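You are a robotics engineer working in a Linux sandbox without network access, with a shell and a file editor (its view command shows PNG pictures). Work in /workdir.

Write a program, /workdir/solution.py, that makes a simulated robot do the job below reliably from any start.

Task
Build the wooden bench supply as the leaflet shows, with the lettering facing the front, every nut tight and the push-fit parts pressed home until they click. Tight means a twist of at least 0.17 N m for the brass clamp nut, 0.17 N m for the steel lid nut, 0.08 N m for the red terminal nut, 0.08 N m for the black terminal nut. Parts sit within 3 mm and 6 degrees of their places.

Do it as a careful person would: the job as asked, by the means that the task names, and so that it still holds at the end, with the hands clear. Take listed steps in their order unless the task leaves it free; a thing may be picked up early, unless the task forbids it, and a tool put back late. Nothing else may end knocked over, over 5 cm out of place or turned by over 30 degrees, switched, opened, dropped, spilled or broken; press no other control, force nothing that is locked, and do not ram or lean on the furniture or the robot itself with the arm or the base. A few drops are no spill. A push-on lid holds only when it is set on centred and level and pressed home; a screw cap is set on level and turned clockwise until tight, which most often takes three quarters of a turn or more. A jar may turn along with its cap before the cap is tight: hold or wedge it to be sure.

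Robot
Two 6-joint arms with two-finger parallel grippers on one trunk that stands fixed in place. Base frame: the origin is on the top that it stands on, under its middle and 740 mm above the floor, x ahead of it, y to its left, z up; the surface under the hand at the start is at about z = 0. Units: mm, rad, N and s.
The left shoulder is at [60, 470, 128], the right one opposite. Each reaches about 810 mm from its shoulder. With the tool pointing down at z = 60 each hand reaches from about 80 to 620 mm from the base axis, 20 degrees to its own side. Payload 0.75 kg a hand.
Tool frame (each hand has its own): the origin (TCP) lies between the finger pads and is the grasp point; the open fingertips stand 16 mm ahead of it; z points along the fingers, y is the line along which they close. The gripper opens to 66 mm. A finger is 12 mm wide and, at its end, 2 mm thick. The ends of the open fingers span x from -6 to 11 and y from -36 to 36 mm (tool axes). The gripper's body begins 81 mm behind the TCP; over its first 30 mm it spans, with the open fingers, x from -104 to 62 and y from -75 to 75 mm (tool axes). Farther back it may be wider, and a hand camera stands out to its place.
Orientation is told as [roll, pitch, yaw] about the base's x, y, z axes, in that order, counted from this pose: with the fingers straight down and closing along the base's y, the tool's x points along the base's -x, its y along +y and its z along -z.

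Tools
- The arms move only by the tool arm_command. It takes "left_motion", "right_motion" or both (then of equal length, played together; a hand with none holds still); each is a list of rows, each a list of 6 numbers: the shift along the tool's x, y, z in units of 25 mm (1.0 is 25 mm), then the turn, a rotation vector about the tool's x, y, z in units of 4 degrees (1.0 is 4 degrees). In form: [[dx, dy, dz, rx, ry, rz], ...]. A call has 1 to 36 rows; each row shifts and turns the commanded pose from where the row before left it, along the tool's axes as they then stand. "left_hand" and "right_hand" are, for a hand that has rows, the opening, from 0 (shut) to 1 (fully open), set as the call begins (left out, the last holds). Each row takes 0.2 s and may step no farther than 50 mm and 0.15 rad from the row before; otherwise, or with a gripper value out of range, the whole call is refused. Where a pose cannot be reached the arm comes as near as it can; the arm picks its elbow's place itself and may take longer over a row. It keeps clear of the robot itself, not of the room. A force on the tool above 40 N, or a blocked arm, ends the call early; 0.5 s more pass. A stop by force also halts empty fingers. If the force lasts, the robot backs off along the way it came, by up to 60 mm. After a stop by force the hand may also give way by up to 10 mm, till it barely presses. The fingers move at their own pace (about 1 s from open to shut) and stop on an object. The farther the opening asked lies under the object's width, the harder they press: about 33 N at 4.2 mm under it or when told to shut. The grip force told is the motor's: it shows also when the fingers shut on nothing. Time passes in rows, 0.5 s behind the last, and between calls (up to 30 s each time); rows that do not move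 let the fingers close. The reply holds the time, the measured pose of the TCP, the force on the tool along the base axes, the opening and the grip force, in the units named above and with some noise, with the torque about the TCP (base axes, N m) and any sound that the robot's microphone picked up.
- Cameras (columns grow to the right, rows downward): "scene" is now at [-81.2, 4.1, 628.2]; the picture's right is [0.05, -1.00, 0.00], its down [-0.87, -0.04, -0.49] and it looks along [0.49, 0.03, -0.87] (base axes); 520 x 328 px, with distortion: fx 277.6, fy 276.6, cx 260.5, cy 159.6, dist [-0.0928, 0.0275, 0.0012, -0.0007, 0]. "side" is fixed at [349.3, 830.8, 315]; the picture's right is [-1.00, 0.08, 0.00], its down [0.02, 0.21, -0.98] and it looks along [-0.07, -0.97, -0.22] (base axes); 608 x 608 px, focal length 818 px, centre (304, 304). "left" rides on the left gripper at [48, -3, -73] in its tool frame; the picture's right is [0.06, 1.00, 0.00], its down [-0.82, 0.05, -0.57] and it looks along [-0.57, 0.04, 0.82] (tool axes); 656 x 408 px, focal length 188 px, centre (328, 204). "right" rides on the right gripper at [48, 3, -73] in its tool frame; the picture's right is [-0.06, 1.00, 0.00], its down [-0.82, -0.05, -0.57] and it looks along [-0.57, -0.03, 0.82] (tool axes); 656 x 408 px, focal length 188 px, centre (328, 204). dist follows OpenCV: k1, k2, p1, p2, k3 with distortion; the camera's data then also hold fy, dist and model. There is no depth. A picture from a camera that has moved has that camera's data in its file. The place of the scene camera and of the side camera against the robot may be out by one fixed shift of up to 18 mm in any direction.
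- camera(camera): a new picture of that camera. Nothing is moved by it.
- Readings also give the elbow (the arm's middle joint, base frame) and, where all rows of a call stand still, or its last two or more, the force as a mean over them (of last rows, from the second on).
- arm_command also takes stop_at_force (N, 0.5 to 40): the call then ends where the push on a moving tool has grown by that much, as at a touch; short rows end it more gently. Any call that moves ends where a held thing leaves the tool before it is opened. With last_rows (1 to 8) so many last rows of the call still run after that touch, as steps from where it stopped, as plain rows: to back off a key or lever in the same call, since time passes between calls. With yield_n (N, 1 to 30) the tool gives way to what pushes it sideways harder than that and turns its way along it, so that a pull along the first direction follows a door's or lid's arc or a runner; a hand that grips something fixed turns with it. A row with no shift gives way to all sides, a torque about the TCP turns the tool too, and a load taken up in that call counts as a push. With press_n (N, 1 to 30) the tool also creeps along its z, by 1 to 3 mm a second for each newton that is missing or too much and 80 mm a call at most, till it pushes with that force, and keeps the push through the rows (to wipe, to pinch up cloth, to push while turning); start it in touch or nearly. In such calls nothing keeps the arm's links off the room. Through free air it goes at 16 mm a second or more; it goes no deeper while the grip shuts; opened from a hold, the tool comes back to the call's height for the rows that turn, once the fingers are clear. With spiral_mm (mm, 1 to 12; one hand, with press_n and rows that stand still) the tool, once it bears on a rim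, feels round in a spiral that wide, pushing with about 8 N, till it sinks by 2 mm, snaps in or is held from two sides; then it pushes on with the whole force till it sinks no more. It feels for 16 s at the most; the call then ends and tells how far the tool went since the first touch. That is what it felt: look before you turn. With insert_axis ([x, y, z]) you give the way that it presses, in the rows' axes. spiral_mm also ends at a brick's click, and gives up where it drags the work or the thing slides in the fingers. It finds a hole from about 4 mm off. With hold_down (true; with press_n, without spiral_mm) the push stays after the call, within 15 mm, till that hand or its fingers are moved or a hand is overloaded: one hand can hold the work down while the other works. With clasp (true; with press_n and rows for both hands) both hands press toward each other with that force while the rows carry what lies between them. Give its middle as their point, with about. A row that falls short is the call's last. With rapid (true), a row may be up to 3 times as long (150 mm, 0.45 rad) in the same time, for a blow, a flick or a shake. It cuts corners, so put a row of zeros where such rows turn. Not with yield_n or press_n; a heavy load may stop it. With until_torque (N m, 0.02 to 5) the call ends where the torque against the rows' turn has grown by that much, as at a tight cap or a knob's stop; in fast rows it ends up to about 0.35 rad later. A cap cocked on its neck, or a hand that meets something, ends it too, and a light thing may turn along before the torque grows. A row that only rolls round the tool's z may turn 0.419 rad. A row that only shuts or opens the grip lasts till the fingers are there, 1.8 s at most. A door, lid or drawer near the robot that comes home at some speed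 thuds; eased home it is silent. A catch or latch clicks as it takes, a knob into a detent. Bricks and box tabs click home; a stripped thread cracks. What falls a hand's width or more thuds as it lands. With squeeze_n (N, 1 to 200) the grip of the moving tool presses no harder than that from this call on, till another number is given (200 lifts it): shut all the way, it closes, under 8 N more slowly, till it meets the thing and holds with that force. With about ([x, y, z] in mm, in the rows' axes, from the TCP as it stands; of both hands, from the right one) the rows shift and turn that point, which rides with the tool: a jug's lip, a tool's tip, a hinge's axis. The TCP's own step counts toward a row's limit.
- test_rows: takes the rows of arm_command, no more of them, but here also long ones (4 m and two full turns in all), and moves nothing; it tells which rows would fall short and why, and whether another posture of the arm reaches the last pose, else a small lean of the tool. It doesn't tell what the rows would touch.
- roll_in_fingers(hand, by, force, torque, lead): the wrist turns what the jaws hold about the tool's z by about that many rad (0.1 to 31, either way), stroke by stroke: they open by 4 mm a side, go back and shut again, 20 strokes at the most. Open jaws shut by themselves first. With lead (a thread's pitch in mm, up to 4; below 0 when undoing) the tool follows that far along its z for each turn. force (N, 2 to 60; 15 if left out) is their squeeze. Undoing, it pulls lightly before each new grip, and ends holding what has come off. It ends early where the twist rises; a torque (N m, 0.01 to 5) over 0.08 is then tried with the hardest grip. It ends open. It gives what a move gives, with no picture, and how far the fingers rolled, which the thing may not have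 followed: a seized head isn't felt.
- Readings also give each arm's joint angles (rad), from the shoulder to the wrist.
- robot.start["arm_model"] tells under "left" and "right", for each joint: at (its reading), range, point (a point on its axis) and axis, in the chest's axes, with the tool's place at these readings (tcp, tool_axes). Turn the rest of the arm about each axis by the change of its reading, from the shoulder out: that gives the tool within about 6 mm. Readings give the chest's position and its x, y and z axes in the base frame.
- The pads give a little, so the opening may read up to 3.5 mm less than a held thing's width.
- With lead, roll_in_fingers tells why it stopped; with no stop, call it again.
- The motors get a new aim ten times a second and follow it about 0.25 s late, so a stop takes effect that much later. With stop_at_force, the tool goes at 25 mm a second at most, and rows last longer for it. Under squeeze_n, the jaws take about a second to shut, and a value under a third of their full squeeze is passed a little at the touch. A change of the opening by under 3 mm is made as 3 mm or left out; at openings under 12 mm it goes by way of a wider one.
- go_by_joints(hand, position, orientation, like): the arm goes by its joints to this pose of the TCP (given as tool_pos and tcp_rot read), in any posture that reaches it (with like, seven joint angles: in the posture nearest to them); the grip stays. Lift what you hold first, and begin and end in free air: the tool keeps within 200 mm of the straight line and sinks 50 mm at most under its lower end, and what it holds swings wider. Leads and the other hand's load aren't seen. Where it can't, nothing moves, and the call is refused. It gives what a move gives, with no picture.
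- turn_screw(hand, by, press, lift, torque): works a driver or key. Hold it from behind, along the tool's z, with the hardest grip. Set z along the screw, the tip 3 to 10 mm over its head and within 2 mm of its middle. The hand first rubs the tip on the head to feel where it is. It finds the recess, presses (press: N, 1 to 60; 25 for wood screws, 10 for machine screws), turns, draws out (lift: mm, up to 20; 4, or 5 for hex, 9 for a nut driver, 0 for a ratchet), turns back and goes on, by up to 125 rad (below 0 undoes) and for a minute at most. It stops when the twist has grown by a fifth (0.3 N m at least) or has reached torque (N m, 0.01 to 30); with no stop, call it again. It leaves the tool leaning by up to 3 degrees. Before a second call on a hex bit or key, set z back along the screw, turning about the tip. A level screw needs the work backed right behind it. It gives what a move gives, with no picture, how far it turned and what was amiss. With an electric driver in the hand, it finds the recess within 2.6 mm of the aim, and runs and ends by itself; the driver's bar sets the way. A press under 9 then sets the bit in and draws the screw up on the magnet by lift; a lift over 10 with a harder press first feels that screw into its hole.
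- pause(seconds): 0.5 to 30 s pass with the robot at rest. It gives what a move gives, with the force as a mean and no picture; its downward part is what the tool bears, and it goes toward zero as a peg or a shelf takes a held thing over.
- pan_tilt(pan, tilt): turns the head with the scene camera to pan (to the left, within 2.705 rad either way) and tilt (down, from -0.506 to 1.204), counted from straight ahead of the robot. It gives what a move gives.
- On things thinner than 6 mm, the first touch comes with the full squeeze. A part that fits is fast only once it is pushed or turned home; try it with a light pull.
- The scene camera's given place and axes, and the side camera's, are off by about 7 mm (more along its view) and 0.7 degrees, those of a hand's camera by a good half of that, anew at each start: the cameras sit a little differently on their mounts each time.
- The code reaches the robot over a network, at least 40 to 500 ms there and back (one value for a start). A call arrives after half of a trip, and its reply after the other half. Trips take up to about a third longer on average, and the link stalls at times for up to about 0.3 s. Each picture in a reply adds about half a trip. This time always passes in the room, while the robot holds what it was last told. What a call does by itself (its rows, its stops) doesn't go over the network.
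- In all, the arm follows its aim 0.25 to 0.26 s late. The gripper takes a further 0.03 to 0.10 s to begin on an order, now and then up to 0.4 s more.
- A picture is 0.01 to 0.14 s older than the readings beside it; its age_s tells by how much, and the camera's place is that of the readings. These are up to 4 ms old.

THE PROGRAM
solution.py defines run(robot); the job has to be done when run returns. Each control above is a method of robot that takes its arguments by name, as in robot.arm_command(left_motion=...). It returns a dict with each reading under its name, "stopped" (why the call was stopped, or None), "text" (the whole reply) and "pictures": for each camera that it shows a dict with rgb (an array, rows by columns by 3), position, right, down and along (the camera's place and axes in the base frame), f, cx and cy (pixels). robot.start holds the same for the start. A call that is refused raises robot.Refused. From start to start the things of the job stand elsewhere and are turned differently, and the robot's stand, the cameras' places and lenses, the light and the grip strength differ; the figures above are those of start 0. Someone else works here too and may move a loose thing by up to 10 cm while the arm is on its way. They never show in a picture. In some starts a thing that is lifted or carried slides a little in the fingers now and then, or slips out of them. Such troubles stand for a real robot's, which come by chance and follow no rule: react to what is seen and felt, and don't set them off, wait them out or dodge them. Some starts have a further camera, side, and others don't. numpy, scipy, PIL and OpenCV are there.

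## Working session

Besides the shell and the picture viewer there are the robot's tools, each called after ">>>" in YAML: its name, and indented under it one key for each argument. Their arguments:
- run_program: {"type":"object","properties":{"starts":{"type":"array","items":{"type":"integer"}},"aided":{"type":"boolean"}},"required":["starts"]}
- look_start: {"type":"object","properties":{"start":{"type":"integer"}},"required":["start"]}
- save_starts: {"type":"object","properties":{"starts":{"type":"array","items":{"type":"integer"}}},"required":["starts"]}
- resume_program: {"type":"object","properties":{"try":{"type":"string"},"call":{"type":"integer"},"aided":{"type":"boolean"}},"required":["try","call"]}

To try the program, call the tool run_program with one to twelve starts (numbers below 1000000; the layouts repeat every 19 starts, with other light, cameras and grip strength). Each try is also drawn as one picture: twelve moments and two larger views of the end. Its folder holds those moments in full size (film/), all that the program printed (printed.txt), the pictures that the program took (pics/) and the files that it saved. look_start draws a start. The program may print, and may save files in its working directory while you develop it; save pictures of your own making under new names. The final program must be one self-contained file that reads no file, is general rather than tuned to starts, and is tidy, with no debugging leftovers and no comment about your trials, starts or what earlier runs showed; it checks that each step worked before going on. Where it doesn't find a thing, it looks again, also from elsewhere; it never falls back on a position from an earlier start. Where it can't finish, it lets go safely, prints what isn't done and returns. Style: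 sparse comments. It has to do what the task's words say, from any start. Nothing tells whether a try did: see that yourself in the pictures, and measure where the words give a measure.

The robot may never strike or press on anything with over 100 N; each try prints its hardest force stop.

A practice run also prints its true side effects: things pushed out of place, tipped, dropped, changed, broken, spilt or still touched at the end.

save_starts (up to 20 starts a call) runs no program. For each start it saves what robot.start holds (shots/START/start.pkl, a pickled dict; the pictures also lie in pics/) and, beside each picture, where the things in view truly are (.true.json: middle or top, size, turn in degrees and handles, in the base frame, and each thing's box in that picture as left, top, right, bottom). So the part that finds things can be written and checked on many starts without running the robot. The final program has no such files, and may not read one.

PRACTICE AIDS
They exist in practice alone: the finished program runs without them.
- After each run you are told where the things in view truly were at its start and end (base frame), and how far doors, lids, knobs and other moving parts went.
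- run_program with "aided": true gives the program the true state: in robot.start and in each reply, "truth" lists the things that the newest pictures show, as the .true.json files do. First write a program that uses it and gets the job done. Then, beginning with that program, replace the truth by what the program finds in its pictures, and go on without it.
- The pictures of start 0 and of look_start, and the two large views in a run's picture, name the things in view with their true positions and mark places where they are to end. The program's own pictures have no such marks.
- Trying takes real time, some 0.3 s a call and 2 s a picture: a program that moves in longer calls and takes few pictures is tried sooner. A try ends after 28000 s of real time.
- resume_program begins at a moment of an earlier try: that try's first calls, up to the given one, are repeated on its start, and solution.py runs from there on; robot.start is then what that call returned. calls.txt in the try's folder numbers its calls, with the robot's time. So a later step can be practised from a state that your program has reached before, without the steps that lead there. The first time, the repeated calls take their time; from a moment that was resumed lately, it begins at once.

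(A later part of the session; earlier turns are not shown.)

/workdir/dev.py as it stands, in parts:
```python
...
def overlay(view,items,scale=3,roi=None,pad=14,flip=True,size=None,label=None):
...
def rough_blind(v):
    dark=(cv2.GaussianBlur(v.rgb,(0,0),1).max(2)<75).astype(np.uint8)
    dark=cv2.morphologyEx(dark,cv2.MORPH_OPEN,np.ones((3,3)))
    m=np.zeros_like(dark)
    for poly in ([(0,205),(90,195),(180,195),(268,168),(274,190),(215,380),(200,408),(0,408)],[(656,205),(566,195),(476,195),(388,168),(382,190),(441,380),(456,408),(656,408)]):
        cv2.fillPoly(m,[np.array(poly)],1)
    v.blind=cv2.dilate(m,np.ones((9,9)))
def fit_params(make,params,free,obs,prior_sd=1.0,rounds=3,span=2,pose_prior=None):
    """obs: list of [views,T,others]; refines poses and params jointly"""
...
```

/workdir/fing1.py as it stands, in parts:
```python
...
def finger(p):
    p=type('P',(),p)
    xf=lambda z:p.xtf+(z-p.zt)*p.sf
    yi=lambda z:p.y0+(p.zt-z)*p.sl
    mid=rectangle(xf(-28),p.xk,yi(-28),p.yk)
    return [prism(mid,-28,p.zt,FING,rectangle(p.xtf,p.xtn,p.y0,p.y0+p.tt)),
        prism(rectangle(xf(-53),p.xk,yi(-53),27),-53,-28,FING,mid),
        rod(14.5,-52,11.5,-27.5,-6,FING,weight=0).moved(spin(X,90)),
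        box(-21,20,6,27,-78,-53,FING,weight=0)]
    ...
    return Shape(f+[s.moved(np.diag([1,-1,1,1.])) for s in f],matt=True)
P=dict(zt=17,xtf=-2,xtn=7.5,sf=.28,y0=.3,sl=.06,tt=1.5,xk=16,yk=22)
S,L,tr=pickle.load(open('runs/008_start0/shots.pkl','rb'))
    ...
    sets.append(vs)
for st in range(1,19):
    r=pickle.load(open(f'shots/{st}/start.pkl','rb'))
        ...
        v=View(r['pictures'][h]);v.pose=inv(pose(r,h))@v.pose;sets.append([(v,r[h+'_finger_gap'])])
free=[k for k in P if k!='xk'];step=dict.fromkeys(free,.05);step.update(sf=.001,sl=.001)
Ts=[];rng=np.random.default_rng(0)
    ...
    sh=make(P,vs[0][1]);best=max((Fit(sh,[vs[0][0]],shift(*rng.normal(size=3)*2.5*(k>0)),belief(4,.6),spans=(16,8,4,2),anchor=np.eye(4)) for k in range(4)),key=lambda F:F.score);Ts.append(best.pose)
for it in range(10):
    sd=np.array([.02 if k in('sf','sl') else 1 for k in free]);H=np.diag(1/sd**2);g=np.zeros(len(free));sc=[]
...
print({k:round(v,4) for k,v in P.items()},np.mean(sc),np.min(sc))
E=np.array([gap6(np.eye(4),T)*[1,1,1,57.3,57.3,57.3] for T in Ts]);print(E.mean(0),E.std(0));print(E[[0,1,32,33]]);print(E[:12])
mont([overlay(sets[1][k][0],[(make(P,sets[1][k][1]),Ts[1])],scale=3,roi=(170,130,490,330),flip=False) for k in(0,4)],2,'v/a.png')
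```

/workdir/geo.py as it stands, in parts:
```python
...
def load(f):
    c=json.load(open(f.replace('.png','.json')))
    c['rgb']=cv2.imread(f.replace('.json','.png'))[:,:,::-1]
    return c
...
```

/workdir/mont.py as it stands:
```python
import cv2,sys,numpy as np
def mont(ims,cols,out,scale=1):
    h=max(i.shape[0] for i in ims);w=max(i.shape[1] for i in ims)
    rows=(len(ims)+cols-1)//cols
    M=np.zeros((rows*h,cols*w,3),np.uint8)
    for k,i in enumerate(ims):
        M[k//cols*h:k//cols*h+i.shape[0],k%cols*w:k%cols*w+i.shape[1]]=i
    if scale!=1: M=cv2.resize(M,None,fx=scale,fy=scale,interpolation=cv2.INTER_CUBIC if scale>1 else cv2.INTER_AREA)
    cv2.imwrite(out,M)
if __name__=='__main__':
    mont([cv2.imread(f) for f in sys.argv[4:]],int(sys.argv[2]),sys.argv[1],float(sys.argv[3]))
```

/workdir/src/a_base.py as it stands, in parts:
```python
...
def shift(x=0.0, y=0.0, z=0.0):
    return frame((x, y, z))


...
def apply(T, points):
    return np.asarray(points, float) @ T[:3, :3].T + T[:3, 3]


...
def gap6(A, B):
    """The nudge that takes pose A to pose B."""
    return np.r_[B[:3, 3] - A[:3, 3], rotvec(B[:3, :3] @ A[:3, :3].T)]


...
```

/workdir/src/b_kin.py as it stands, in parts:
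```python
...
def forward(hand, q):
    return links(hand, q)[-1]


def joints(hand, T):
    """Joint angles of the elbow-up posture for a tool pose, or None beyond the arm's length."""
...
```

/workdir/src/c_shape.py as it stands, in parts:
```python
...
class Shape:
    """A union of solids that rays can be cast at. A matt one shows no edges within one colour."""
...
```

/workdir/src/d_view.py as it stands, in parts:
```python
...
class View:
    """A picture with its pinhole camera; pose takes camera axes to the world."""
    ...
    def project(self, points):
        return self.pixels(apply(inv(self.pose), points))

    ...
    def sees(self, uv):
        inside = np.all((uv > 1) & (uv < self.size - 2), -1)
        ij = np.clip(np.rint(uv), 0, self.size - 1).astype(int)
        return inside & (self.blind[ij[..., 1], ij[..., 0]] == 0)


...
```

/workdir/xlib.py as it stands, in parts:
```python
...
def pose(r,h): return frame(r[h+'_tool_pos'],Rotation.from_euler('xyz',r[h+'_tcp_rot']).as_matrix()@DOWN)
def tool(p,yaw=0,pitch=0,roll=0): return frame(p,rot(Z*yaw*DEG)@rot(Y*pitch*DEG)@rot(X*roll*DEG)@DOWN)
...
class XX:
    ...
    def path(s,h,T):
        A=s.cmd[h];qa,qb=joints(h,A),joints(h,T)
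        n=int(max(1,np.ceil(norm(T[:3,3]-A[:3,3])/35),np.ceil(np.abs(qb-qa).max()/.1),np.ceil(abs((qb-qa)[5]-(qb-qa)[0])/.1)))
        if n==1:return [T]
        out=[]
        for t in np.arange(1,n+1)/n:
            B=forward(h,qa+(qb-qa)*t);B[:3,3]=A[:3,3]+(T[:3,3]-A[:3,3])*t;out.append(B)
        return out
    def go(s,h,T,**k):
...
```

View /workdir/v/a.png

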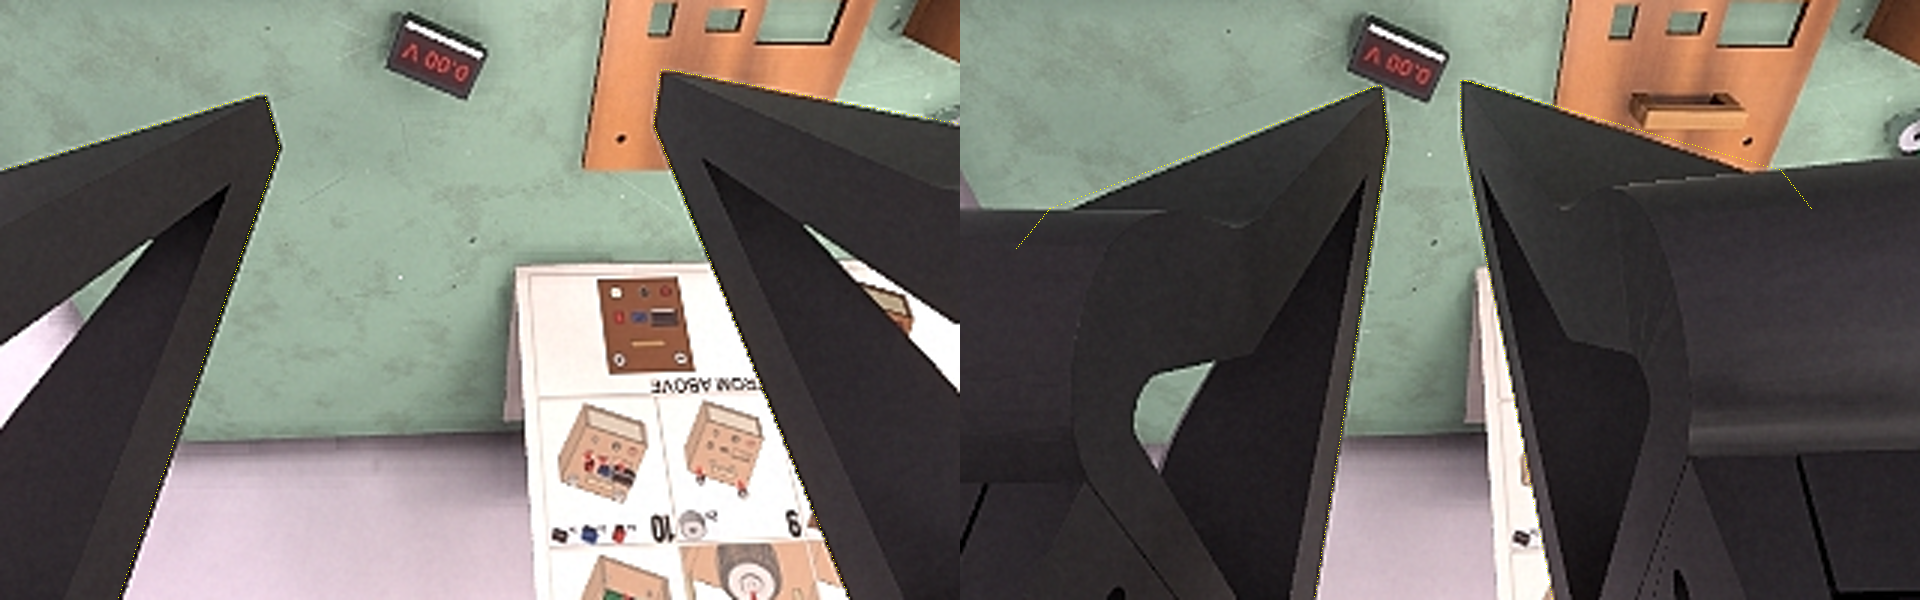

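```bash
cd /workdir; sed -i "s/free=\[k for k in P if k!='xk'\];/free=list(P);/; s/xk=16,yk=22/xk=18,yk=24/; s/rod(14.5,-52,11.5,/rod(15,-50.5,13,/; s/for it in range(10)/for it in range(14)/" fing1.py; sed -i "s/for st in range(1,19)/for st in (2,3,5,6,16)/; s/print(E\[\[0,1,32,33\]\]);//" fing1.py; python3 fing1.py; cat > fitcase2.py <<'E'
from dev import *
from xlib import pose
WOOD=(150,92,60);BLACK=(50,50,52);NYLON=(195,185,175);STEEL=(170,168,180);BRASS=(150,90,35)
def make(p):
    p=type('P',(),p);s=[box(-75,75,-85,85,0,p.fl,WOOD)]
    for k in(-1,1):
        s+=[box(k*p.wo,k*75,-85,85,p.fl,p.h,WOOD),box(k*p.wi,k*p.wo,-p.s0,p.s0,p.fl,p.h,WOOD)]
        s+=[box(k*p.wi,k*p.wo,j*p.s1,j*85,p.fl,p.h,WOOD) for j in(-1,1)]
        s+=[rod(k*p.px,p.py,p.pr,p.fl,p.ph,BRASS,n=12),rod(k*p.px,p.py,p.sr,p.ph,p.sh,STEEL,n=12),rod(k*p.px,p.py,p.sr,p.sh,p.st,STEEL,top=p.str,n=12)]
        s+=[rod(k*p.ox,y,p.orr,p.fl,p.oh,NYLON,n=12) for y in(p.oy0,p.oy1)]
    s+=[rod(0,p.by,p.padr,p.fl,p.padh,BLACK,n=32),rod(0,p.by,p.slr,p.padh,p.slh,NYLON),rod(0,p.by,p.slr,p.slh,p.slt,NYLON,top=p.sltr),rod(0,p.by,p.br,p.slt,p.bh,STEEL,n=12),rod(0,p.by,p.br,p.bh,p.bt,STEEL,top=p.btr,n=12)]
    return Shape(s)
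P=dict(fl=8,wo=70.6,wi=66.2,h=68,s0=77.4,s1=80.4,px=54.4,py=62.1,pr=3.6,ph=66.5,sr=2.9,sh=89,st=92,str=1.5,ox=46.1,oy0=-24.1,oy1=-48.1,orr=3.8,oh=16.5,by=42,padr=27,padh=9,slr=7.4,slh=27,slt=33,sltr=4,br=2.9,bh=52,bt=55,btr=1.5)
if __name__=='__main__':
  out=pickle.load(open('v/an1.pkl','rb'));obs=[]
  for st in(0,16):
    S,L,tr=pickle.load(open(f'runs/007_start{st}/shots.pkl','rb'))
    for s,r in zip(S,out[st]):
        if s['tag']=='big' and r['score']>.47:
            v=View(s['pic']);rough_blind(v);obs.append([[v],r['fit']@shift(z=-2),()])
    del S
  fit_params(make,P,[k for k in P if k!='h'],obs,2,rounds=5)
  sh=make(P);ims=[]
  obs.sort(key=lambda o:norm(o[0][0].pose[:3,3]-apply(o[1],(0,42,30))))
  for c,n in[((0,42,35),5),((-46,-48,16),5),((54,62,85),5),((70,80,66),5)]:
    obs.sort(key=lambda o:norm(o[0][0].pose[:3,3]-apply(o[1],c))+1e3*(~o[0][0].sees(o[0][0].project(apply(o[1],c))+[[-15,-15],[15,15]]).all()))
    for o in obs[:n]:
        u=o[0][0].project(apply(o[1],c)).astype(int);u=np.clip(u,25,o[0][0].size-25);ims.append(overlay(o[0][0],[(sh,o[1])],roi=(*(u-25),*(u+25)),scale=6))
  mont(ims,5,'v/a.png')
E
python3 fitcase2.py
```

```text
{'zt': np.float64(17.4561), 'xtf': np.float64(-2.4027), 'xtn': np.float64(7.7956), 'sf': np.float64(0.3593), 'y0': np.float64(-0.0647), 'sl': np.float64(0.1039), 'tt': np.float64(0.8591), 'xk': np.float64(16.515), 'yk': np.float64(23.1696)} 0.7706183013470261 0.22222144057999
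[ 0.03  0.46 -1.03 -0.18  0.3  -0.01] [3.11 1.44 3.46 0.28 0.25 0.36]
[[-5.14  1.43  2.93  0.33  0.06  0.7 ]
 [ 4.86 -1.28 -0.25 -0.2   0.6  -0.25]
 [-3.17  1.31 -1.08 -0.01  0.36  0.3 ]
 [-1.12  1.36 -1.5  -0.41  0.25 -0.35]
 [ 4.42  1.72 -8.4  -0.11  0.29  0.16]
 [ 0.91  0.73 -5.67 -0.48  0.31  0.09]
 [-2.54 -1.57 -1.67  0.14  0.05  0.  ]
 [ 3.65 -0.28 -1.02 -0.7   0.74 -0.13]
 [ 0.94 -2.46 -2.79  0.12  0.3   0.03]
 [-0.07  2.22  0.5  -0.42  0.61 -0.41]
 [ 1.09  0.8   5.29 -0.17 -0.15  0.36]
 [-3.51  1.58  1.32 -0.2   0.25 -0.67]]
score [0.52 0.54 0.51 0.51 0.53 0.54 0.52 0.54 0.53 0.49 0.53 0.54 0.54 0.64 0.55 0.57 0.52 0.56 0.57 0.62 0.51 0.62 0.64 0.51 0.55 0.54 0.58 0.65 0.56 0.58 0.58
 0.64 0.56 0.6  0.58 0.53 0.65 0.66 0.62 0.58 0.55 0.61 0.53 0.63 0.52 0.56 0.57 0.6  0.63 0.53 0.59 0.56 0.61 0.54 0.61 0.61 0.53 0.59 0.58 0.63 0.61]
fl=8.03(0.04), wo=70.29(0.04), wi=66.26(0.01), s0=77.38(0.02), s1=80.91(0.02), px=54.19(0.02), py=62.15(0.02), pr=3.64(0.01), ph=66.52(0.11), sr=2.46(0.02), sh=85.33(0.19), st=88.34(0.10), str=1.54(0.04), ox=46.17(0.03), oy0=-24.05(0.04), oy1=-48.19(0.03), orr=3.51(0.02), oh=17.10(0.11), by=42.16(0.02), padr=26.91(0.02), padh=8.31(0.09), slr=7.16(0.02), slh=25.91(0.11), slt=28.29(0.22), sltr=2.80(0.08), br=2.61(0.03), bh=51.61(0.37), bt=53.09(0.18), btr=2.18(0.06)
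```

View /workdir/v/a.png

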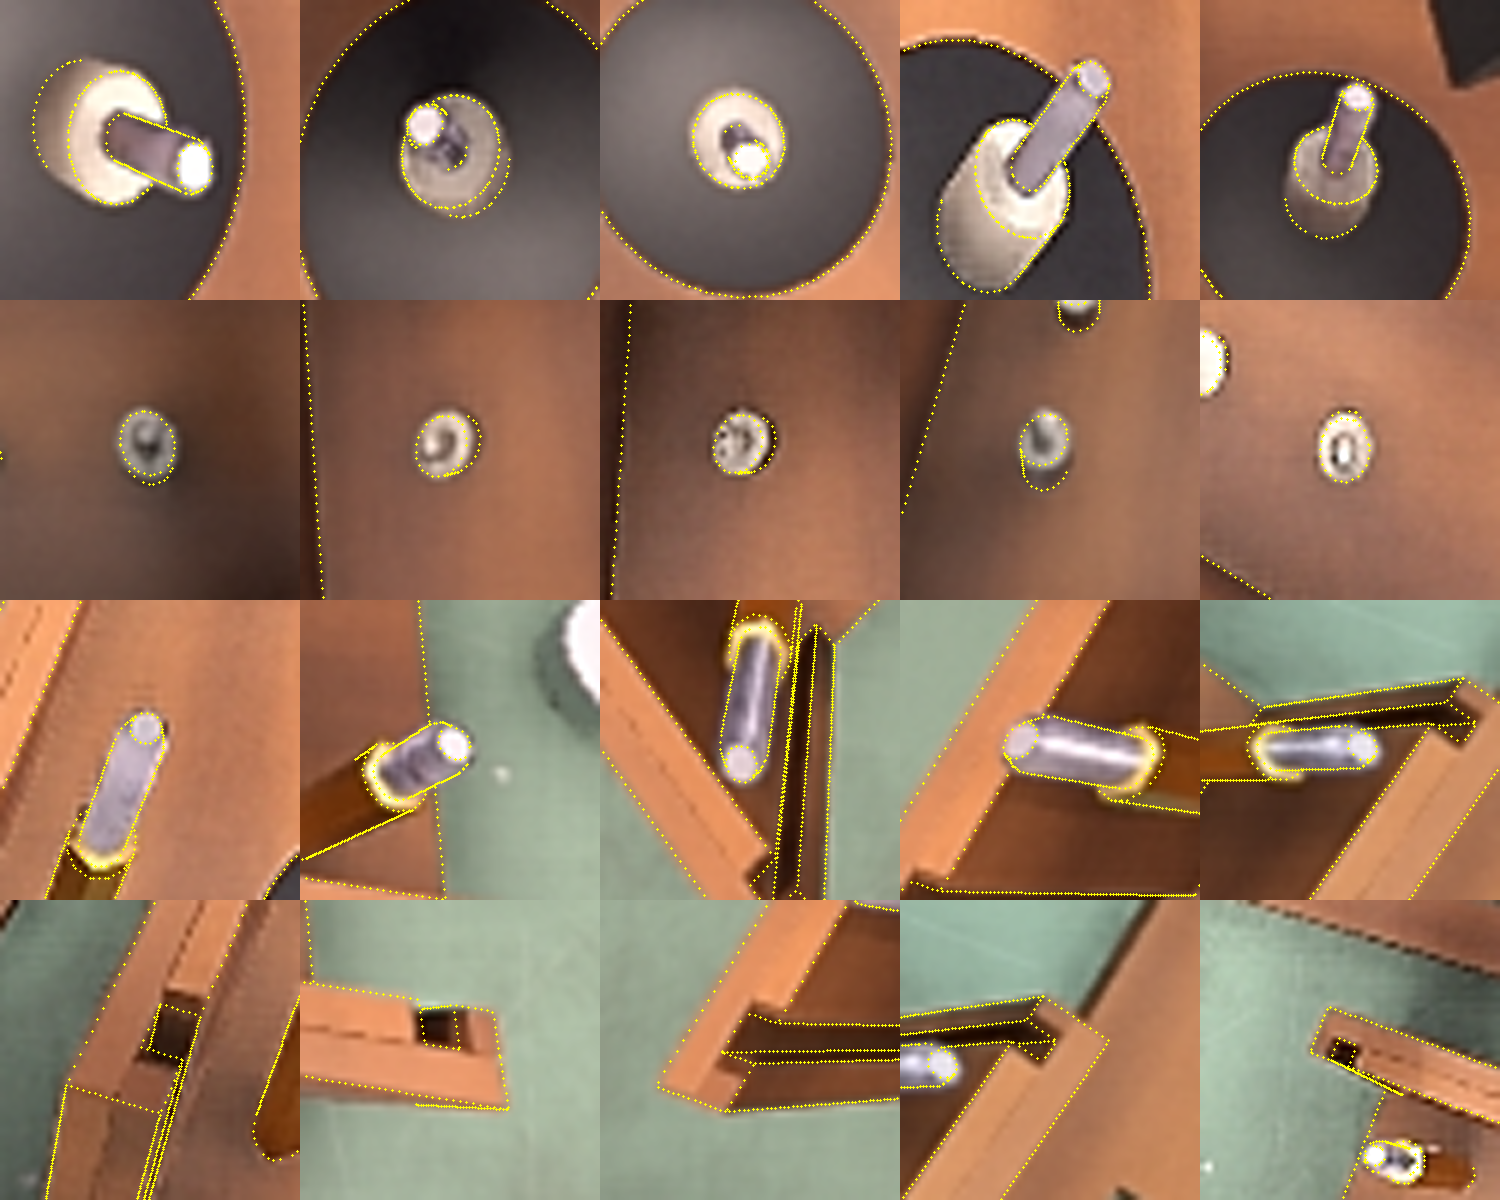

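```bash
cd /workdir; cat > an3.py <<'E'
from dev import *
def jac(h,q):
    T=forward(h,q);return np.array([gap6(T,forward(h,q+1e-5*e))/1e-5 for e in np.eye(6)]).T
for st in(0,16):
    S,L,tr=pickle.load(open(f'runs/007_start{st}/shots.pkl','rb'));del S
    for h in('left','right'):
        A=[l for l in L if l[0]==h]
        q=np.array([joints(h,l[2]) for l in A]);c=np.array([joints(h,l[1]) for l in A]);lag=(c-q)*1000
        tau=np.array([jac(h,a).T@np.r_[np.array(l[4])/1000,l[5]] for a,l in zip(q,A)])
        dq=np.diff(q,axis=0,prepend=q[:1])*1000
        sm=np.arange(len(A))>24;sm[-1]=False
        print(st,h)
        for j in range(6):
            k,b=np.polyfit(lag[sm,j],tau[sm,j],1)
            up=sm&(dq[:,j]>2);dn=sm&(dq[:,j]<-2);bu=~sm&(dq[:,j]>2);bd=~sm&(dq[:,j]<-2)
            print(f'  j{j} K={k*1000:.0f} res={np.std(tau[sm,j]-k*lag[sm,j]-b):.3f} zero at {-b/k:.1f} up {lag[up,j].mean():.1f}+-{lag[up,j].std():.1f} dn {lag[dn,j].mean():.1f}+-{lag[dn,j].std():.1f} tau {tau[up,j].mean():.2f} {tau[dn,j].mean():.2f} | big up {lag[bu,j].mean():.1f}+-{lag[bu,j].std():.1f} dn {lag[bd,j].mean():.1f}+-{lag[bd,j].std():.1f} tau {tau[bu,j].mean():.2f} {tau[bd,j].mean():.2f}')
        if h=='right' and st==0:
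            print(np.c_[lag,dq][26:74].round(1))
E
python3 an3.py 2>/dev/null
```

```text
0 left
  j0 K=-14 res=0.242 zero at -4.9 up 0.6+-0.9 dn -10.3+-0.7 tau -0.22 0.10 | big up -0.3+-2.6 dn -6.7+-4.3 tau -0.10 0.06
  j1 K=-7 res=0.520 zero at 4.3 up nan+-nan dn -12.9+-7.1 tau nan 0.08 | big up 7.4+-5.2 dn -17.6+-7.9 tau 0.73 -0.00
  j2 K=-148 res=1.047 zero at -3.6 up -1.3+-3.9 dn -1.7+-3.2 tau -1.00 0.52 | big up 5.2+-6.1 dn -9.0+-7.2 tau -1.64 1.86
  j3 K=-7 res=0.107 zero at 2.4 up 7.7+-2.5 dn 3.6+-3.2 tau -0.06 0.02 | big up 7.8+-6.2 dn 4.8+-2.9 tau 0.07 -0.05
  j4 K=-69 res=0.807 zero at -3.7 up -0.5+-4.1 dn 0.8+-3.8 tau 0.12 -0.57 | big up 2.8+-5.3 dn -2.9+-4.8 tau 1.03 -1.10
  j5 K=-8 res=0.036 zero at -4.4 up 4.2+-5.0 dn -7.4+-3.3 tau -0.07 0.05 | big up 4.1+-3.5 dn -9.8+-2.4 tau -0.05 0.08
0 right
  j0 K=-7 res=0.247 zero at -2.6 up 5.2+-0.3 dn -8.1+-0.7 tau 0.07 0.17 | big up 3.7+-1.3 dn -5.3+-1.9 tau -0.18 -0.08
  j1 K=-10 res=0.447 zero at 1.3 up 1.3+-0.0 dn -20.1+-0.4 tau 0.06 0.55 | big up 2.4+-7.3 dn -17.9+-8.1 tau 0.52 0.10
  j2 K=-157 res=0.829 zero at 2.3 up 1.8+-3.5 dn 1.3+-3.1 tau -0.42 0.48 | big up 6.5+-6.8 dn 0.6+-12.8 tau -1.63 1.70
  j3 K=-1 res=0.112 zero at -7.5 up 3.7+-2.8 dn 0.3+-2.8 tau -0.05 -0.02 | big up 3.2+-4.6 dn 1.2+-2.6 tau 0.01 0.02
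  j4 K=-45 res=0.633 zero at 0.8 up 0.3+-4.1 dn 1.1+-3.6 tau 0.34 -0.15 | big up -1.3+-8.7 dn -1.0+-5.2 tau 1.08 -1.15
  j5 K=-8 res=0.033 zero at -2.7 up 3.7+-5.2 dn -8.0+-3.4 tau -0.05 0.05 | big up 4.3+-4.9 dn -10.3+-1.9 tau -0.04 0.08
[[  5.  -12.6   6.5   1.7   1.   -6.3   4.6  -1.    3.   -2.1  -3.8   1.8]
 [  5.  -11.8   5.8   3.7   0.7  -4.9   4.5  -0.8   0.7  -2.    0.3  -1.4]
 [  8.6 -12.5   5.9   1.3  -4.5  -4.7   1.    0.7  -0.1   2.4   5.3  -0.2]
 [  3.8 -10.7   3.3   1.4  -1.8  -5.    0.2  -1.8   2.6  -0.1  -2.8   0.2]
 [ -0.2 -10.6   3.6   1.5  -2.1  -0.5  -0.4  -0.   -0.3  -0.    0.3  -4.4]
 [ -4.7 -10.6   3.9   1.5  -2.4  -0.5   0.   -0.   -0.3   0.    0.3  -0. ]
 [ -8.2 -12.3   7.    3.4  -4.9  -2.6  -1.1   1.7  -3.1  -1.9   2.5   2.1]
 [ -8.4 -11.6   5.9   2.4  -3.4  -2.3  -4.2  -0.7   1.1   0.9  -1.5  -0.3]
 [ -7.2 -11.4   5.9   2.5  -3.6  -1.5  -5.8  -0.2  -0.   -0.    0.2  -0.8]
 [ -9.1 -11.7   6.7   4.4  -4.3  -3.1  -2.6   0.3  -0.8  -2.    0.6   1.5]
 [ -7.7 -12.2   7.8   4.5  -4.9  -2.2  -5.9   0.4  -1.   -0.    0.6  -0.9]
 [ -3.2 -12.2   7.8   4.5  -4.9  -2.2   0.    0.    0.    0.    0.    0. ]
 [  1.6 -12.    7.5   4.5  -4.8  -1.9  -0.3  -0.2   0.3  -0.   -0.1  -0.3]
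 [  6.1 -10.1   4.4   1.4  -4.4  -1.6  -0.1  -1.9   3.    3.1  -0.4  -0.3]
 [  5.7 -11.3   5.6   1.4  -3.5  -3.5   4.9   1.1  -1.2  -0.   -0.9   1.9]
 [  5.8  -5.9   1.9   1.3  -2.6  -3.5  -0.1  -0.9   3.8   0.1  -0.9  -0.1]
 [  5.7  -1.    1.1   1.4  -1.3  -1.6   0.1  -0.4   0.7  -0.1  -1.3  -1.9]
 [  5.5   1.3   3.9   1.5  -0.8  -1.7   0.1   2.3  -2.8  -0.1  -0.5   0.1]
 [  5.3   6.6   1.9   1.6   2.4  -2.    0.2  -0.8   2.   -0.1  -3.2   0.2]
 [  4.5   1.7   2.2   1.4   0.5  -2.7   0.8   0.4  -0.2   0.1   1.9   0.8]
 [  5.   -2.8   2.5   1.   -6.7  -2.2  -0.5   0.   -0.3   0.4   7.3  -0.5]
 [  3.1  -7.1   2.1   3.1  -4.7  -2.3   1.9  -0.3   0.4  -2.1  -2.    0. ]
 [  2.3 -11.2   1.8   3.4  -0.9  -3.1   0.8  -0.4   0.2  -0.2  -3.9   0.9]
 [  3.  -15.5   0.8   2.1  -4.   -2.3  -0.7  -0.2   1.    1.2   3.1  -0.8]
 [  2.8 -20.7   3.1   2.4  -0.5  -2.6   0.2   0.7  -2.2  -0.3  -3.5   0.3]
 [  3.1 -20.5   2.8   1.7  -0.8  -2.2  -0.3  -4.7   0.3   0.8   0.3  -0.4]
 [  2.4 -19.7   3.1   2.1   0.5  -0.9   0.6  -5.4  -0.3  -0.4  -1.3  -1.3]
 [  2.5 -14.7   2.6   1.3   3.5  -0.8  -0.1  -0.5   0.5   0.8  -3.   -0.1]
 [  1.7  -9.5   1.8   0.1   0.7  -3.5   0.8  -0.7   0.8   1.2   2.8   2.7]
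 [  1.7  -5.9   1.9   0.3   4.5  -3.5  -0.    0.9  -0.2  -0.2  -3.8   0. ]
 [  1.9  -0.6  -0.    0.    0.6  -3.3  -0.2  -0.8   1.9   0.3   3.8  -0.2]
 [  2.   -1.2   5.5   0.1   1.2  -3.2  -0.1   0.6  -1.   -0.1  -0.6  -0.1]
 [  1.6  -1.8   9.5   1.8  -1.9  -1.8   0.4   0.5   0.5  -1.8   3.1  -1.4]
 [  2.   -0.7   6.2   1.7   2.8  -1.3  -0.4  -1.1   7.8   0.1  -4.7  -0.4]
 [  2.2  -0.5  10.4   3.5  -0.2  -1.3  -0.2  -0.2   0.3  -1.8   3.   -0.1]
 [  2.   -1.1   5.6   3.4  -1.2  -1.4   0.1   0.6   0.3   0.1   1.    0.1]
 [  2.1  -0.4  -0.8   1.2  -3.9  -1.1  -0.1  -0.8   1.9   2.2   2.7  -0.3]
 [  2.1  -1.2  -3.6   1.2  -4.8  -1.1   0.    0.8  -1.7   0.    0.9   0. ]
 [  1.4  -1.4  -1.    1.9   0.3  -1.9   0.7   0.2  -7.1  -0.7  -5.1   0.7]
 [  1.5  -1.7   0.3   2.   -3.2  -1.8  -0.    0.3  -5.8  -0.1   3.5  -0. ]
 [  1.8  -2.   -3.1   2.   -4.1  -1.5  -0.4   0.3  -1.2   0.    0.9  -0.4]
 [  1.5  -2.4  -5.9   2.4   1.7  -1.9   0.4   0.4  -1.7  -0.4  -5.7   0.4]
 [  1.1  -1.8  -7.1   2.7   1.8  -2.3   0.4  -0.6  -3.3  -0.2  -0.1   0.4]
 [  1.1  -2.5   3.5   2.7  -2.7  -2.3   0.    0.7  -6.1  -0.1   4.4   0. ]
 [  1.   -1.1   5.4   3.    2.6  -2.4   0.1  -1.4   2.6  -0.2  -5.2   0.1]
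 [  0.8  -2.4   3.1   2.6   3.7  -2.6   0.2   1.4   6.7   0.4  -1.1   0.2]
 [  0.6  -1.5   4.7   2.6   5.6  -2.8   0.2  -1.    2.9  -0.   -1.9   0.2]
 [  0.9  -1.2   3.3   6.2   2.5  -3.7  -0.3  -0.3   1.4  11.3   3.1   0.9]]
16 left
  j0 K=-37 res=0.267 zero at -3.1 up 2.2+-0.4 dn -7.9+-0.6 tau 0.02 0.17 | big up 0.9+-1.7 dn -6.1+-1.6 tau -0.08 0.20
  j1 K=-11 res=0.654 zero at -8.5 up -8.4+-4.2 dn -29.1+-1.5 tau 0.32 0.42 | big up -3.9+-8.5 dn -20.8+-8.0 tau 0.44 -0.08
  j2 K=-120 res=1.140 zero at 12.6 up 11.8+-3.5 dn 12.1+-4.5 tau -0.34 0.87 | big up 11.8+-6.5 dn 7.4+-13.9 tau -2.07 1.44
  j3 K=-9 res=0.114 zero at 1.9 up 7.8+-3.3 dn 1.9+-2.8 tau -0.08 0.04 | big up 8.3+-5.5 dn 4.4+-3.1 tau 0.07 -0.08
  j4 K=-139 res=0.662 zero at -5.4 up -6.8+-4.2 dn -4.8+-4.0 tau 0.40 -0.41 | big up -5.1+-7.0 dn -3.3+-6.4 tau 1.04 -1.42
  j5 K=-8 res=0.032 zero at -4.3 up 3.7+-4.4 dn -9.0+-3.9 tau -0.05 0.08 | big up 4.1+-6.5 dn -10.2+-2.5 tau -0.05 0.08
16 right
  j0 K=-22 res=0.281 zero at -0.5 up 4.4+-2.2 dn -5.6+-1.7 tau 0.04 0.04 | big up 5.3+-2.0 dn -5.1+-2.6 tau -0.26 0.14
  j1 K=-3 res=0.513 zero at 0.2 up -5.6+-0.0 dn -19.5+-4.6 tau 0.07 0.32 | big up -2.6+-8.5 dn -18.7+-9.2 tau 0.59 -0.12
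  j2 K=-160 res=1.085 zero at 4.6 up 5.0+-3.1 dn 5.9+-2.4 tau -0.75 0.80 | big up 12.2+-7.1 dn 6.9+-13.1 tau -1.86 1.44
  j3 K=-15 res=0.121 zero at 2.4 up 6.4+-2.8 dn 2.5+-3.1 tau -0.08 0.06 | big up 6.0+-4.7 dn 0.9+-2.8 tau 0.03 -0.08
  j4 K=-101 res=0.723 zero at -7.6 up -7.0+-4.3 dn -4.5+-4.2 tau 0.22 -0.45 | big up -5.8+-6.5 dn -8.5+-4.7 tau 0.68 -1.26
  j5 K=-6 res=0.035 zero at -5.7 up 0.7+-2.0 dn -8.1+-2.6 tau -0.04 0.04 | big up 4.2+-3.3 dn -6.4+-4.1 tau -0.05 0.04
```

```bash
cd /workdir; cat > solution.py <<'E'
import sys; sys.path.insert(0,'/workdir')
from xlib import *
def run(robot):
    x=XX(robot);h='right'
    x.go('left',tool([300,350,250]))
    T=tool([300,-30,150],60);x.go(h,T)
    def show(tag,r):
        print(tag,(joints(h,pose(r,h))-joints(h,T))*1000,pose(r,h)[:3,3]-T[:3,3],r[h+'_ft_force'],r['time_s'])
    show('go',x.r)
    for i in range(3):show('pause',robot.pause(seconds=.5))
    for i in range(5):show('zero',robot.arm_command(right_motion=[[0]*6]))
    for i in range(3):show('zero4',robot.arm_command(right_motion=[[0]*6]*4))
    for i in range(8):
        q=joints(h,x.cmd[h]);q[0]+=.002;show('waist',x.go(h,forward(h,q)))
        if i%2:show(' pause',robot.pause(seconds=.5))
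    for i in range(14):
        q=joints(h,x.cmd[h]);q[4]+=.002;show('wp',x.go(h,forward(h,q)))
    for i in range(14):
        q=joints(h,x.cmd[h]);q[2]+=.001;show('elbow',x.go(h,forward(h,q)))
E
```

```text
(no output)
```

>>> run_program:
  starts: [0]

```text
start 0: the program ran to its end; ended at 50 s after 53 calls; force stops 0; side effects: none; picture: runs/009_start0/film.png
truly, at the start (base frame, mm): plywood supply case middle [278.0, -5.0, 46.0], turned -94.0 degrees; ring transformer middle [138.0, 317.0, 15.0], turned -79.0 degrees; steel clamp disc middle [223.0, 221.0, 18.0], turned -90.0 degrees; green regulator board middle [450.0, 2.0, 17.0], turned 12.0 degrees; cream front panel middle [433.0, 193.0, 36.0], turned -90.0 degrees; black back panel middle [478.0, 193.0, 36.0], turned -90.0 degrees; plywood supply lid middle [360.0, -185.0, 17.0], turned -91.0 degrees; brass clamp nut middle [314.0, 103.0, 8.0], turned -92.0 degrees; blue smoothing capacitor middle [403.0, 278.0, 11.0], turned 75.0 degrees; finned heat sink middle [303.0, 274.0, 9.0], turned -49.0 degrees; steel lid nut middle [459.0, 71.0, 8.0], turned -81.0 degrees; steel lid nut middle [416.0, -30.0, 8.0], turned -125.0 degrees; black panel voltmeter middle [363.0, -355.0, 12.0], turned -114.0 degrees; red rocker switch middle [273.0, -322.0, 8.0], turned 151.0 degrees; blue charging outlet middle [154.0, -74.0, 8.0], turned -159.0 degrees; white voltage knob middle [150.0, -363.0, 9.0], turned 122.0 degrees
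truly, at the end (base frame, mm): plywood supply case middle [278.0, -5.0, 46.0], turned -94.0 degrees; ring transformer middle [138.0, 317.0, 15.0], turned -79.0 degrees; steel clamp disc middle [223.0, 221.0, 18.0], turned -90.0 degrees; green regulator board middle [450.0, 2.0, 17.0], turned 12.0 degrees; cream front panel middle [433.0, 193.0, 36.0], turned -90.0 degrees; black back panel middle [478.0, 193.0, 36.0], turned -90.0 degrees; plywood supply lid middle [360.0, -185.0, 17.0], turned -91.0 degrees; brass clamp nut middle [314.0, 103.0, 8.0], turned -92.0 degrees; blue smoothing capacitor middle [403.0, 278.0, 11.0], turned 75.0 degrees; finned heat sink middle [303.0, 274.0, 9.0], turned -49.0 degrees; steel lid nut middle [459.0, 71.0, 8.0], turned -81.0 degrees; steel lid nut middle [416.0, -30.0, 8.0], turned -125.0 degrees; black panel voltmeter middle [363.0, -355.0, 12.0], turned -114.0 degrees; red rocker switch middle [273.0, -322.0, 8.0], turned 151.0 degrees; blue charging outlet middle [154.0, -74.0, 8.0], turned -159.0 degrees; white voltage knob middle [150.0, -363.0, 9.0], turned 122.0 degrees
 1.2] [-2.7, -6.7, -1.0] 25.8
waist [ 8.86 -1.4  -1.65 -1.94  5.11  5.1 ] [-3.9  1.3  1.2] [-3.4, -5.9, -1.6] 26.6
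 pause [ 8.96 -1.03 -2.27 -1.94  5.36  3.2 ] [-3.9  1.4  1.2] [-3.6, -5.6, -1.8] 27.6
wp [10.39 -0.72 -2.46 -1.94  5.24  4.63] [-4.5  1.8  1.1] [-0.6, -2.7, 0.4] 28.4
wp [10.66 -0.54 -2.44 -1.94  5.03  4.9 ] [-4.6  1.9  1. ] [-0.7, -0.6, 0.5] 29.2
wp [10.79 -0.94 -1.76 -1.89  6.75  4.03] [-4.9  1.5  1. ] [-1.3, -3.0, -1.4] 30.0
wp [10.88 -0.56 -2.39 -1.89  7.    4.12] [-4.9  1.6  1. ] [-0.5, -2.9, -1.2] 30.8
wp [11.12 -1.37  0.96 -1.86  5.46  4.36] [-5.2  1.3  0.4] [0.8, 1.6, 0.2] 31.6
wp [11.23 -0.08 -1.18 -1.74 10.31  4.46] [-5.5  0.9  0.4] [-0.5, -3.7, -0.5] 32.4
wp [11.44 -1.06  0.15 -1.68 11.97  4.67] [-5.9  0.4  0.5] [-1.5, -2.4, -0.7] 33.2
wp [11.51 -0.79 -0.3  -1.65 13.14  4.74] [-6.   0.3  0.5] [-2.1, -2.8, -0.9] 34.0
wp [11.36 -2.31  2.26 -1.6  14.1   4.58] [-6.3 -0.4  0.5] [-1.4, -2.3, -0.3] 34.8
wp [11.53 -0.82 -0.21 -1.57 17.08  2.74] [-6.4 -0.4  0.5] [-1.7, -2.7, -1.1] 35.6
wp [11.56 -0.75 -0.3  -1.49 20.09  2.77] [-6.7 -0.9  0.5] [-2.0, -3.0, -0.1] 36.4
wp [11.3   0.05 -0.96 -1.49 19.96  2.51] [-6.5 -0.8  0.3] [0.3, 1.0, 1.5] 37.2
wp [11.67 -1.25  0.58 -1.4  22.71  2.87] [-7.1 -1.5  0.5] [-1.3, -3.7, -0.9] 38.0
wp [11.73 -0.13 -1.26 -1.35 25.43  2.93] [-7.2 -1.6  0.5] [-0.7, -1.5, -0.7] 38.8
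elbow [11.83  0.23 -1.46 -1.24 29.27  3.02] [-7.6 -2.2  0.4] [-2.2, -3.1, -0.4] 39.6
elbow [11.93 -0.34 -0.5  -1.26 28.88  2.11] [-7.7 -2.3  0.4] [0.7, -0.5, 0.9] 40.4
elbow [11.93 -0.33 -0.19 -1.26 28.56  2.11] [-7.7 -2.3  0.3] [-0.1, 1.1, 1.7] 41.2
elbow [12.15 -1.23  2.61 -1.33 24.66  1.34] [-7.7 -2.1 -0.1] [2.3, 3.6, 1.0] 42.0
elbow [11.88 -1.41  2.59 -1.34 24.87  1.07] [-7.6 -2.2  0. ] [1.0, 2.1, 1.4] 42.8
elbow [12.06 -0.65  1.65 -1.34 25.04  1.26] [-7.6 -2.  -0.1] [2.2, 2.2, 1.4] 43.6
elbow [12.56 -0.18  8.57 -1.27 19.65  1.76] [-8.  -2.2 -2.4] [1.3, 2.4, 0.9] 44.4
elbow [12.23 -0.03  8.36 -0.26 21.69  0.41] [-8.2 -2.5 -2.4] [-0.7, 0.6, -0.6] 45.2
elbow [12.4  -0.21  8.99 -0.25 21.24  0.59] [-8.3 -2.5 -2.5] [-0.4, 0.6, 0.7] 46.0
elbow [12.24 -0.54 11.57 -1.23 20.01  0.44] [-8.2 -2.9 -3.1] [2.1, 2.8, 1.0] 46.8
elbow [12.48  0.37 10.08 -1.18 22.59  0.67] [-8.4 -3.  -3.1] [1.6, 1.1, 0.0] 47.6
elbow [12.39  0.02 11.01 -1.18 22.01  0.58] [-8.4 -3.1 -3.2] [0.4, 1.3, 1.2] 48.4
elbow [12.56 -0.16 11.64 -1.17 21.56  0.76] [-8.5 -3.1 -3.3] [2.2, 3.0, 1.1] 49.2
elbow [12.66 -0.63 14.86 -1.07 22.81  0.85] [-9.  -3.9 -4. ] [-0.3, -2.7, -0.8] 50.0
```

```bash
cd /workdir; head -32 runs/009_start0/printed.txt
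```

```text
go [-5.47 -4.51  2.2   0.12  6.31  6.73] [ 1.5 -2.9  1.6] [-3.5, -6.6, -1.4] 5.3
pause [-5.51 -6.05  4.42 -2.06 -0.32  6.75] [ 2.3 -2.4  1.7] [-1.2, -2.2, -0.8] 6.4
pause [-5.24 -5.88  4.15 -2.06 -0.21  5.02] [ 2.2 -2.3  1.7] [-1.6, -3.0, 0.2] 7.5
pause [-5.14 -5.5   3.85 -2.06 -0.29  5.11] [ 2.2 -2.2  1.6] [-1.4, -3.1, 0.2] 8.6
zero [-5.05 -5.13  3.24 -2.06 -0.04  5.21] [ 2.2 -2.1  1.6] [-1.2, -2.1, -0.7] 9.4
zero [-4.87 -5.34  3.58 -2.06 -0.18  5.38] [ 2.1 -2.1  1.6] [-1.2, -2.7, -0.6] 10.2
zero [-4.78 -4.96  3.27 -2.06 -0.26  5.48] [ 2.1 -2.   1.5] [0.1, -2.7, 0.3] 11.0
zero [-4.78 -4.96  3.27 -2.06 -0.26  5.48] [ 2.1 -2.   1.5] [-0.6, -2.1, 0.3] 11.8
zero [-4.5  -4.79  3.   -2.06 -0.15  5.75] [ 2.  -1.9  1.5] [0.1, -2.0, 0.2] 12.6
zero4 [-4.06 -4.81  3.69 -2.06 -0.83  4.2 ] [ 1.8 -1.8  1.3] [-0.7, -2.6, 0.3] 14.0
zero4 [-3.79 -4.64  3.42 -2.06 -0.72  4.47] [ 1.7 -1.7  1.3] [-0.9, -2.8, 0.0] 15.4
zero4 [-3.79 -4.63  3.73 -2.06 -1.04  4.47] [ 1.7 -1.7  1.2] [-0.6, -2.3, 0.3] 16.8
waist [-3.34 -4.67  3.79 -2.06 -1.07  4.92] [ 1.5 -1.6  1.2] [-1.5, -4.3, -0.9] 17.6
waist [-0.35 -3.64  3.08 -2.09 -2.38  4.92] [ 0.4 -0.5  0.9] [-0.7, -1.0, 0.3] 18.5
 pause [-0.24 -3.2   2.34 -2.    0.92  5.01] [ 0.1 -0.9  0.9] [-2.5, -4.3, -1.2] 19.6
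waist [-0.16 -3.77  3.3  -2.    0.53  5.09] [ 0.  -1.   0.9] [-3.1, -5.4, -1.4] 20.4
waist [ 0.85 -2.55  0.59 -2.    2.02  4.1 ] [-0.3 -0.5  1.1] [-1.3, -3.3, -0.5] 21.2
 pause [ 1.02 -2.75  0.93 -2.    1.88  4.27] [-0.4 -0.5  1.1] [-0.8, -2.8, -0.7] 22.3
waist [ 2.72 -4.34  3.91 -0.97  1.46  4.94] [-1.6 -0.5  1. ] [-3.7, -6.2, -1.8] 23.1
waist [ 7.92 -3.3   1.18 -2.14 -2.83  4.18] [-3.   1.9  1.3] [-1.3, -0.8, -0.3] 23.9
 pause [ 7.94 -3.23  1.06 -2.06  0.23  5.2 ] [-3.3  1.4  1.3] [-2.2, -4.7, -0.4] 24.9
waist [ 8.41 -1.38 -1.7  -1.94  5.13  4.66] [-3.7  1.2  1.2] [-2.7, -6.7, -1.0] 25.8
waist [ 8.86 -1.4  -1.65 -1.94  5.11  5.1 ] [-3.9  1.3  1.2] [-3.4, -5.9, -1.6] 26.6
 pause [ 8.96 -1.03 -2.27 -1.94  5.36  3.2 ] [-3.9  1.4  1.2] [-3.6, -5.6, -1.8] 27.6
wp [10.39 -0.72 -2.46 -1.94  5.24  4.63] [-4.5  1.8  1.1] [-0.6, -2.7, 0.4] 28.4
wp [10.66 -0.54 -2.44 -1.94  5.03  4.9 ] [-4.6  1.9  1. ] [-0.7, -0.6, 0.5] 29.2
wp [10.79 -0.94 -1.76 -1.89  6.75  4.03] [-4.9  1.5  1. ] [-1.3, -3.0, -1.4] 30.0
wp [10.88 -0.56 -2.39 -1.89  7.    4.12] [-4.9  1.6  1. ] [-0.5, -2.9, -1.2] 30.8
wp [11.12 -1.37  0.96 -1.86  5.46  4.36] [-5.2  1.3  0.4] [0.8, 1.6, 0.2] 31.6
wp [11.23 -0.08 -1.18 -1.74 10.31  4.46] [-5.5  0.9  0.4] [-0.5, -3.7, -0.5] 32.4
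wp [11.44 -1.06  0.15 -1.68 11.97  4.67] [-5.9  0.4  0.5] [-1.5, -2.4, -0.7] 33.2
wp [11.51 -0.79 -0.3  -1.65 13.14  4.74] [-6.   0.3  0.5] [-2.1, -2.8, -0.9] 34.0
```

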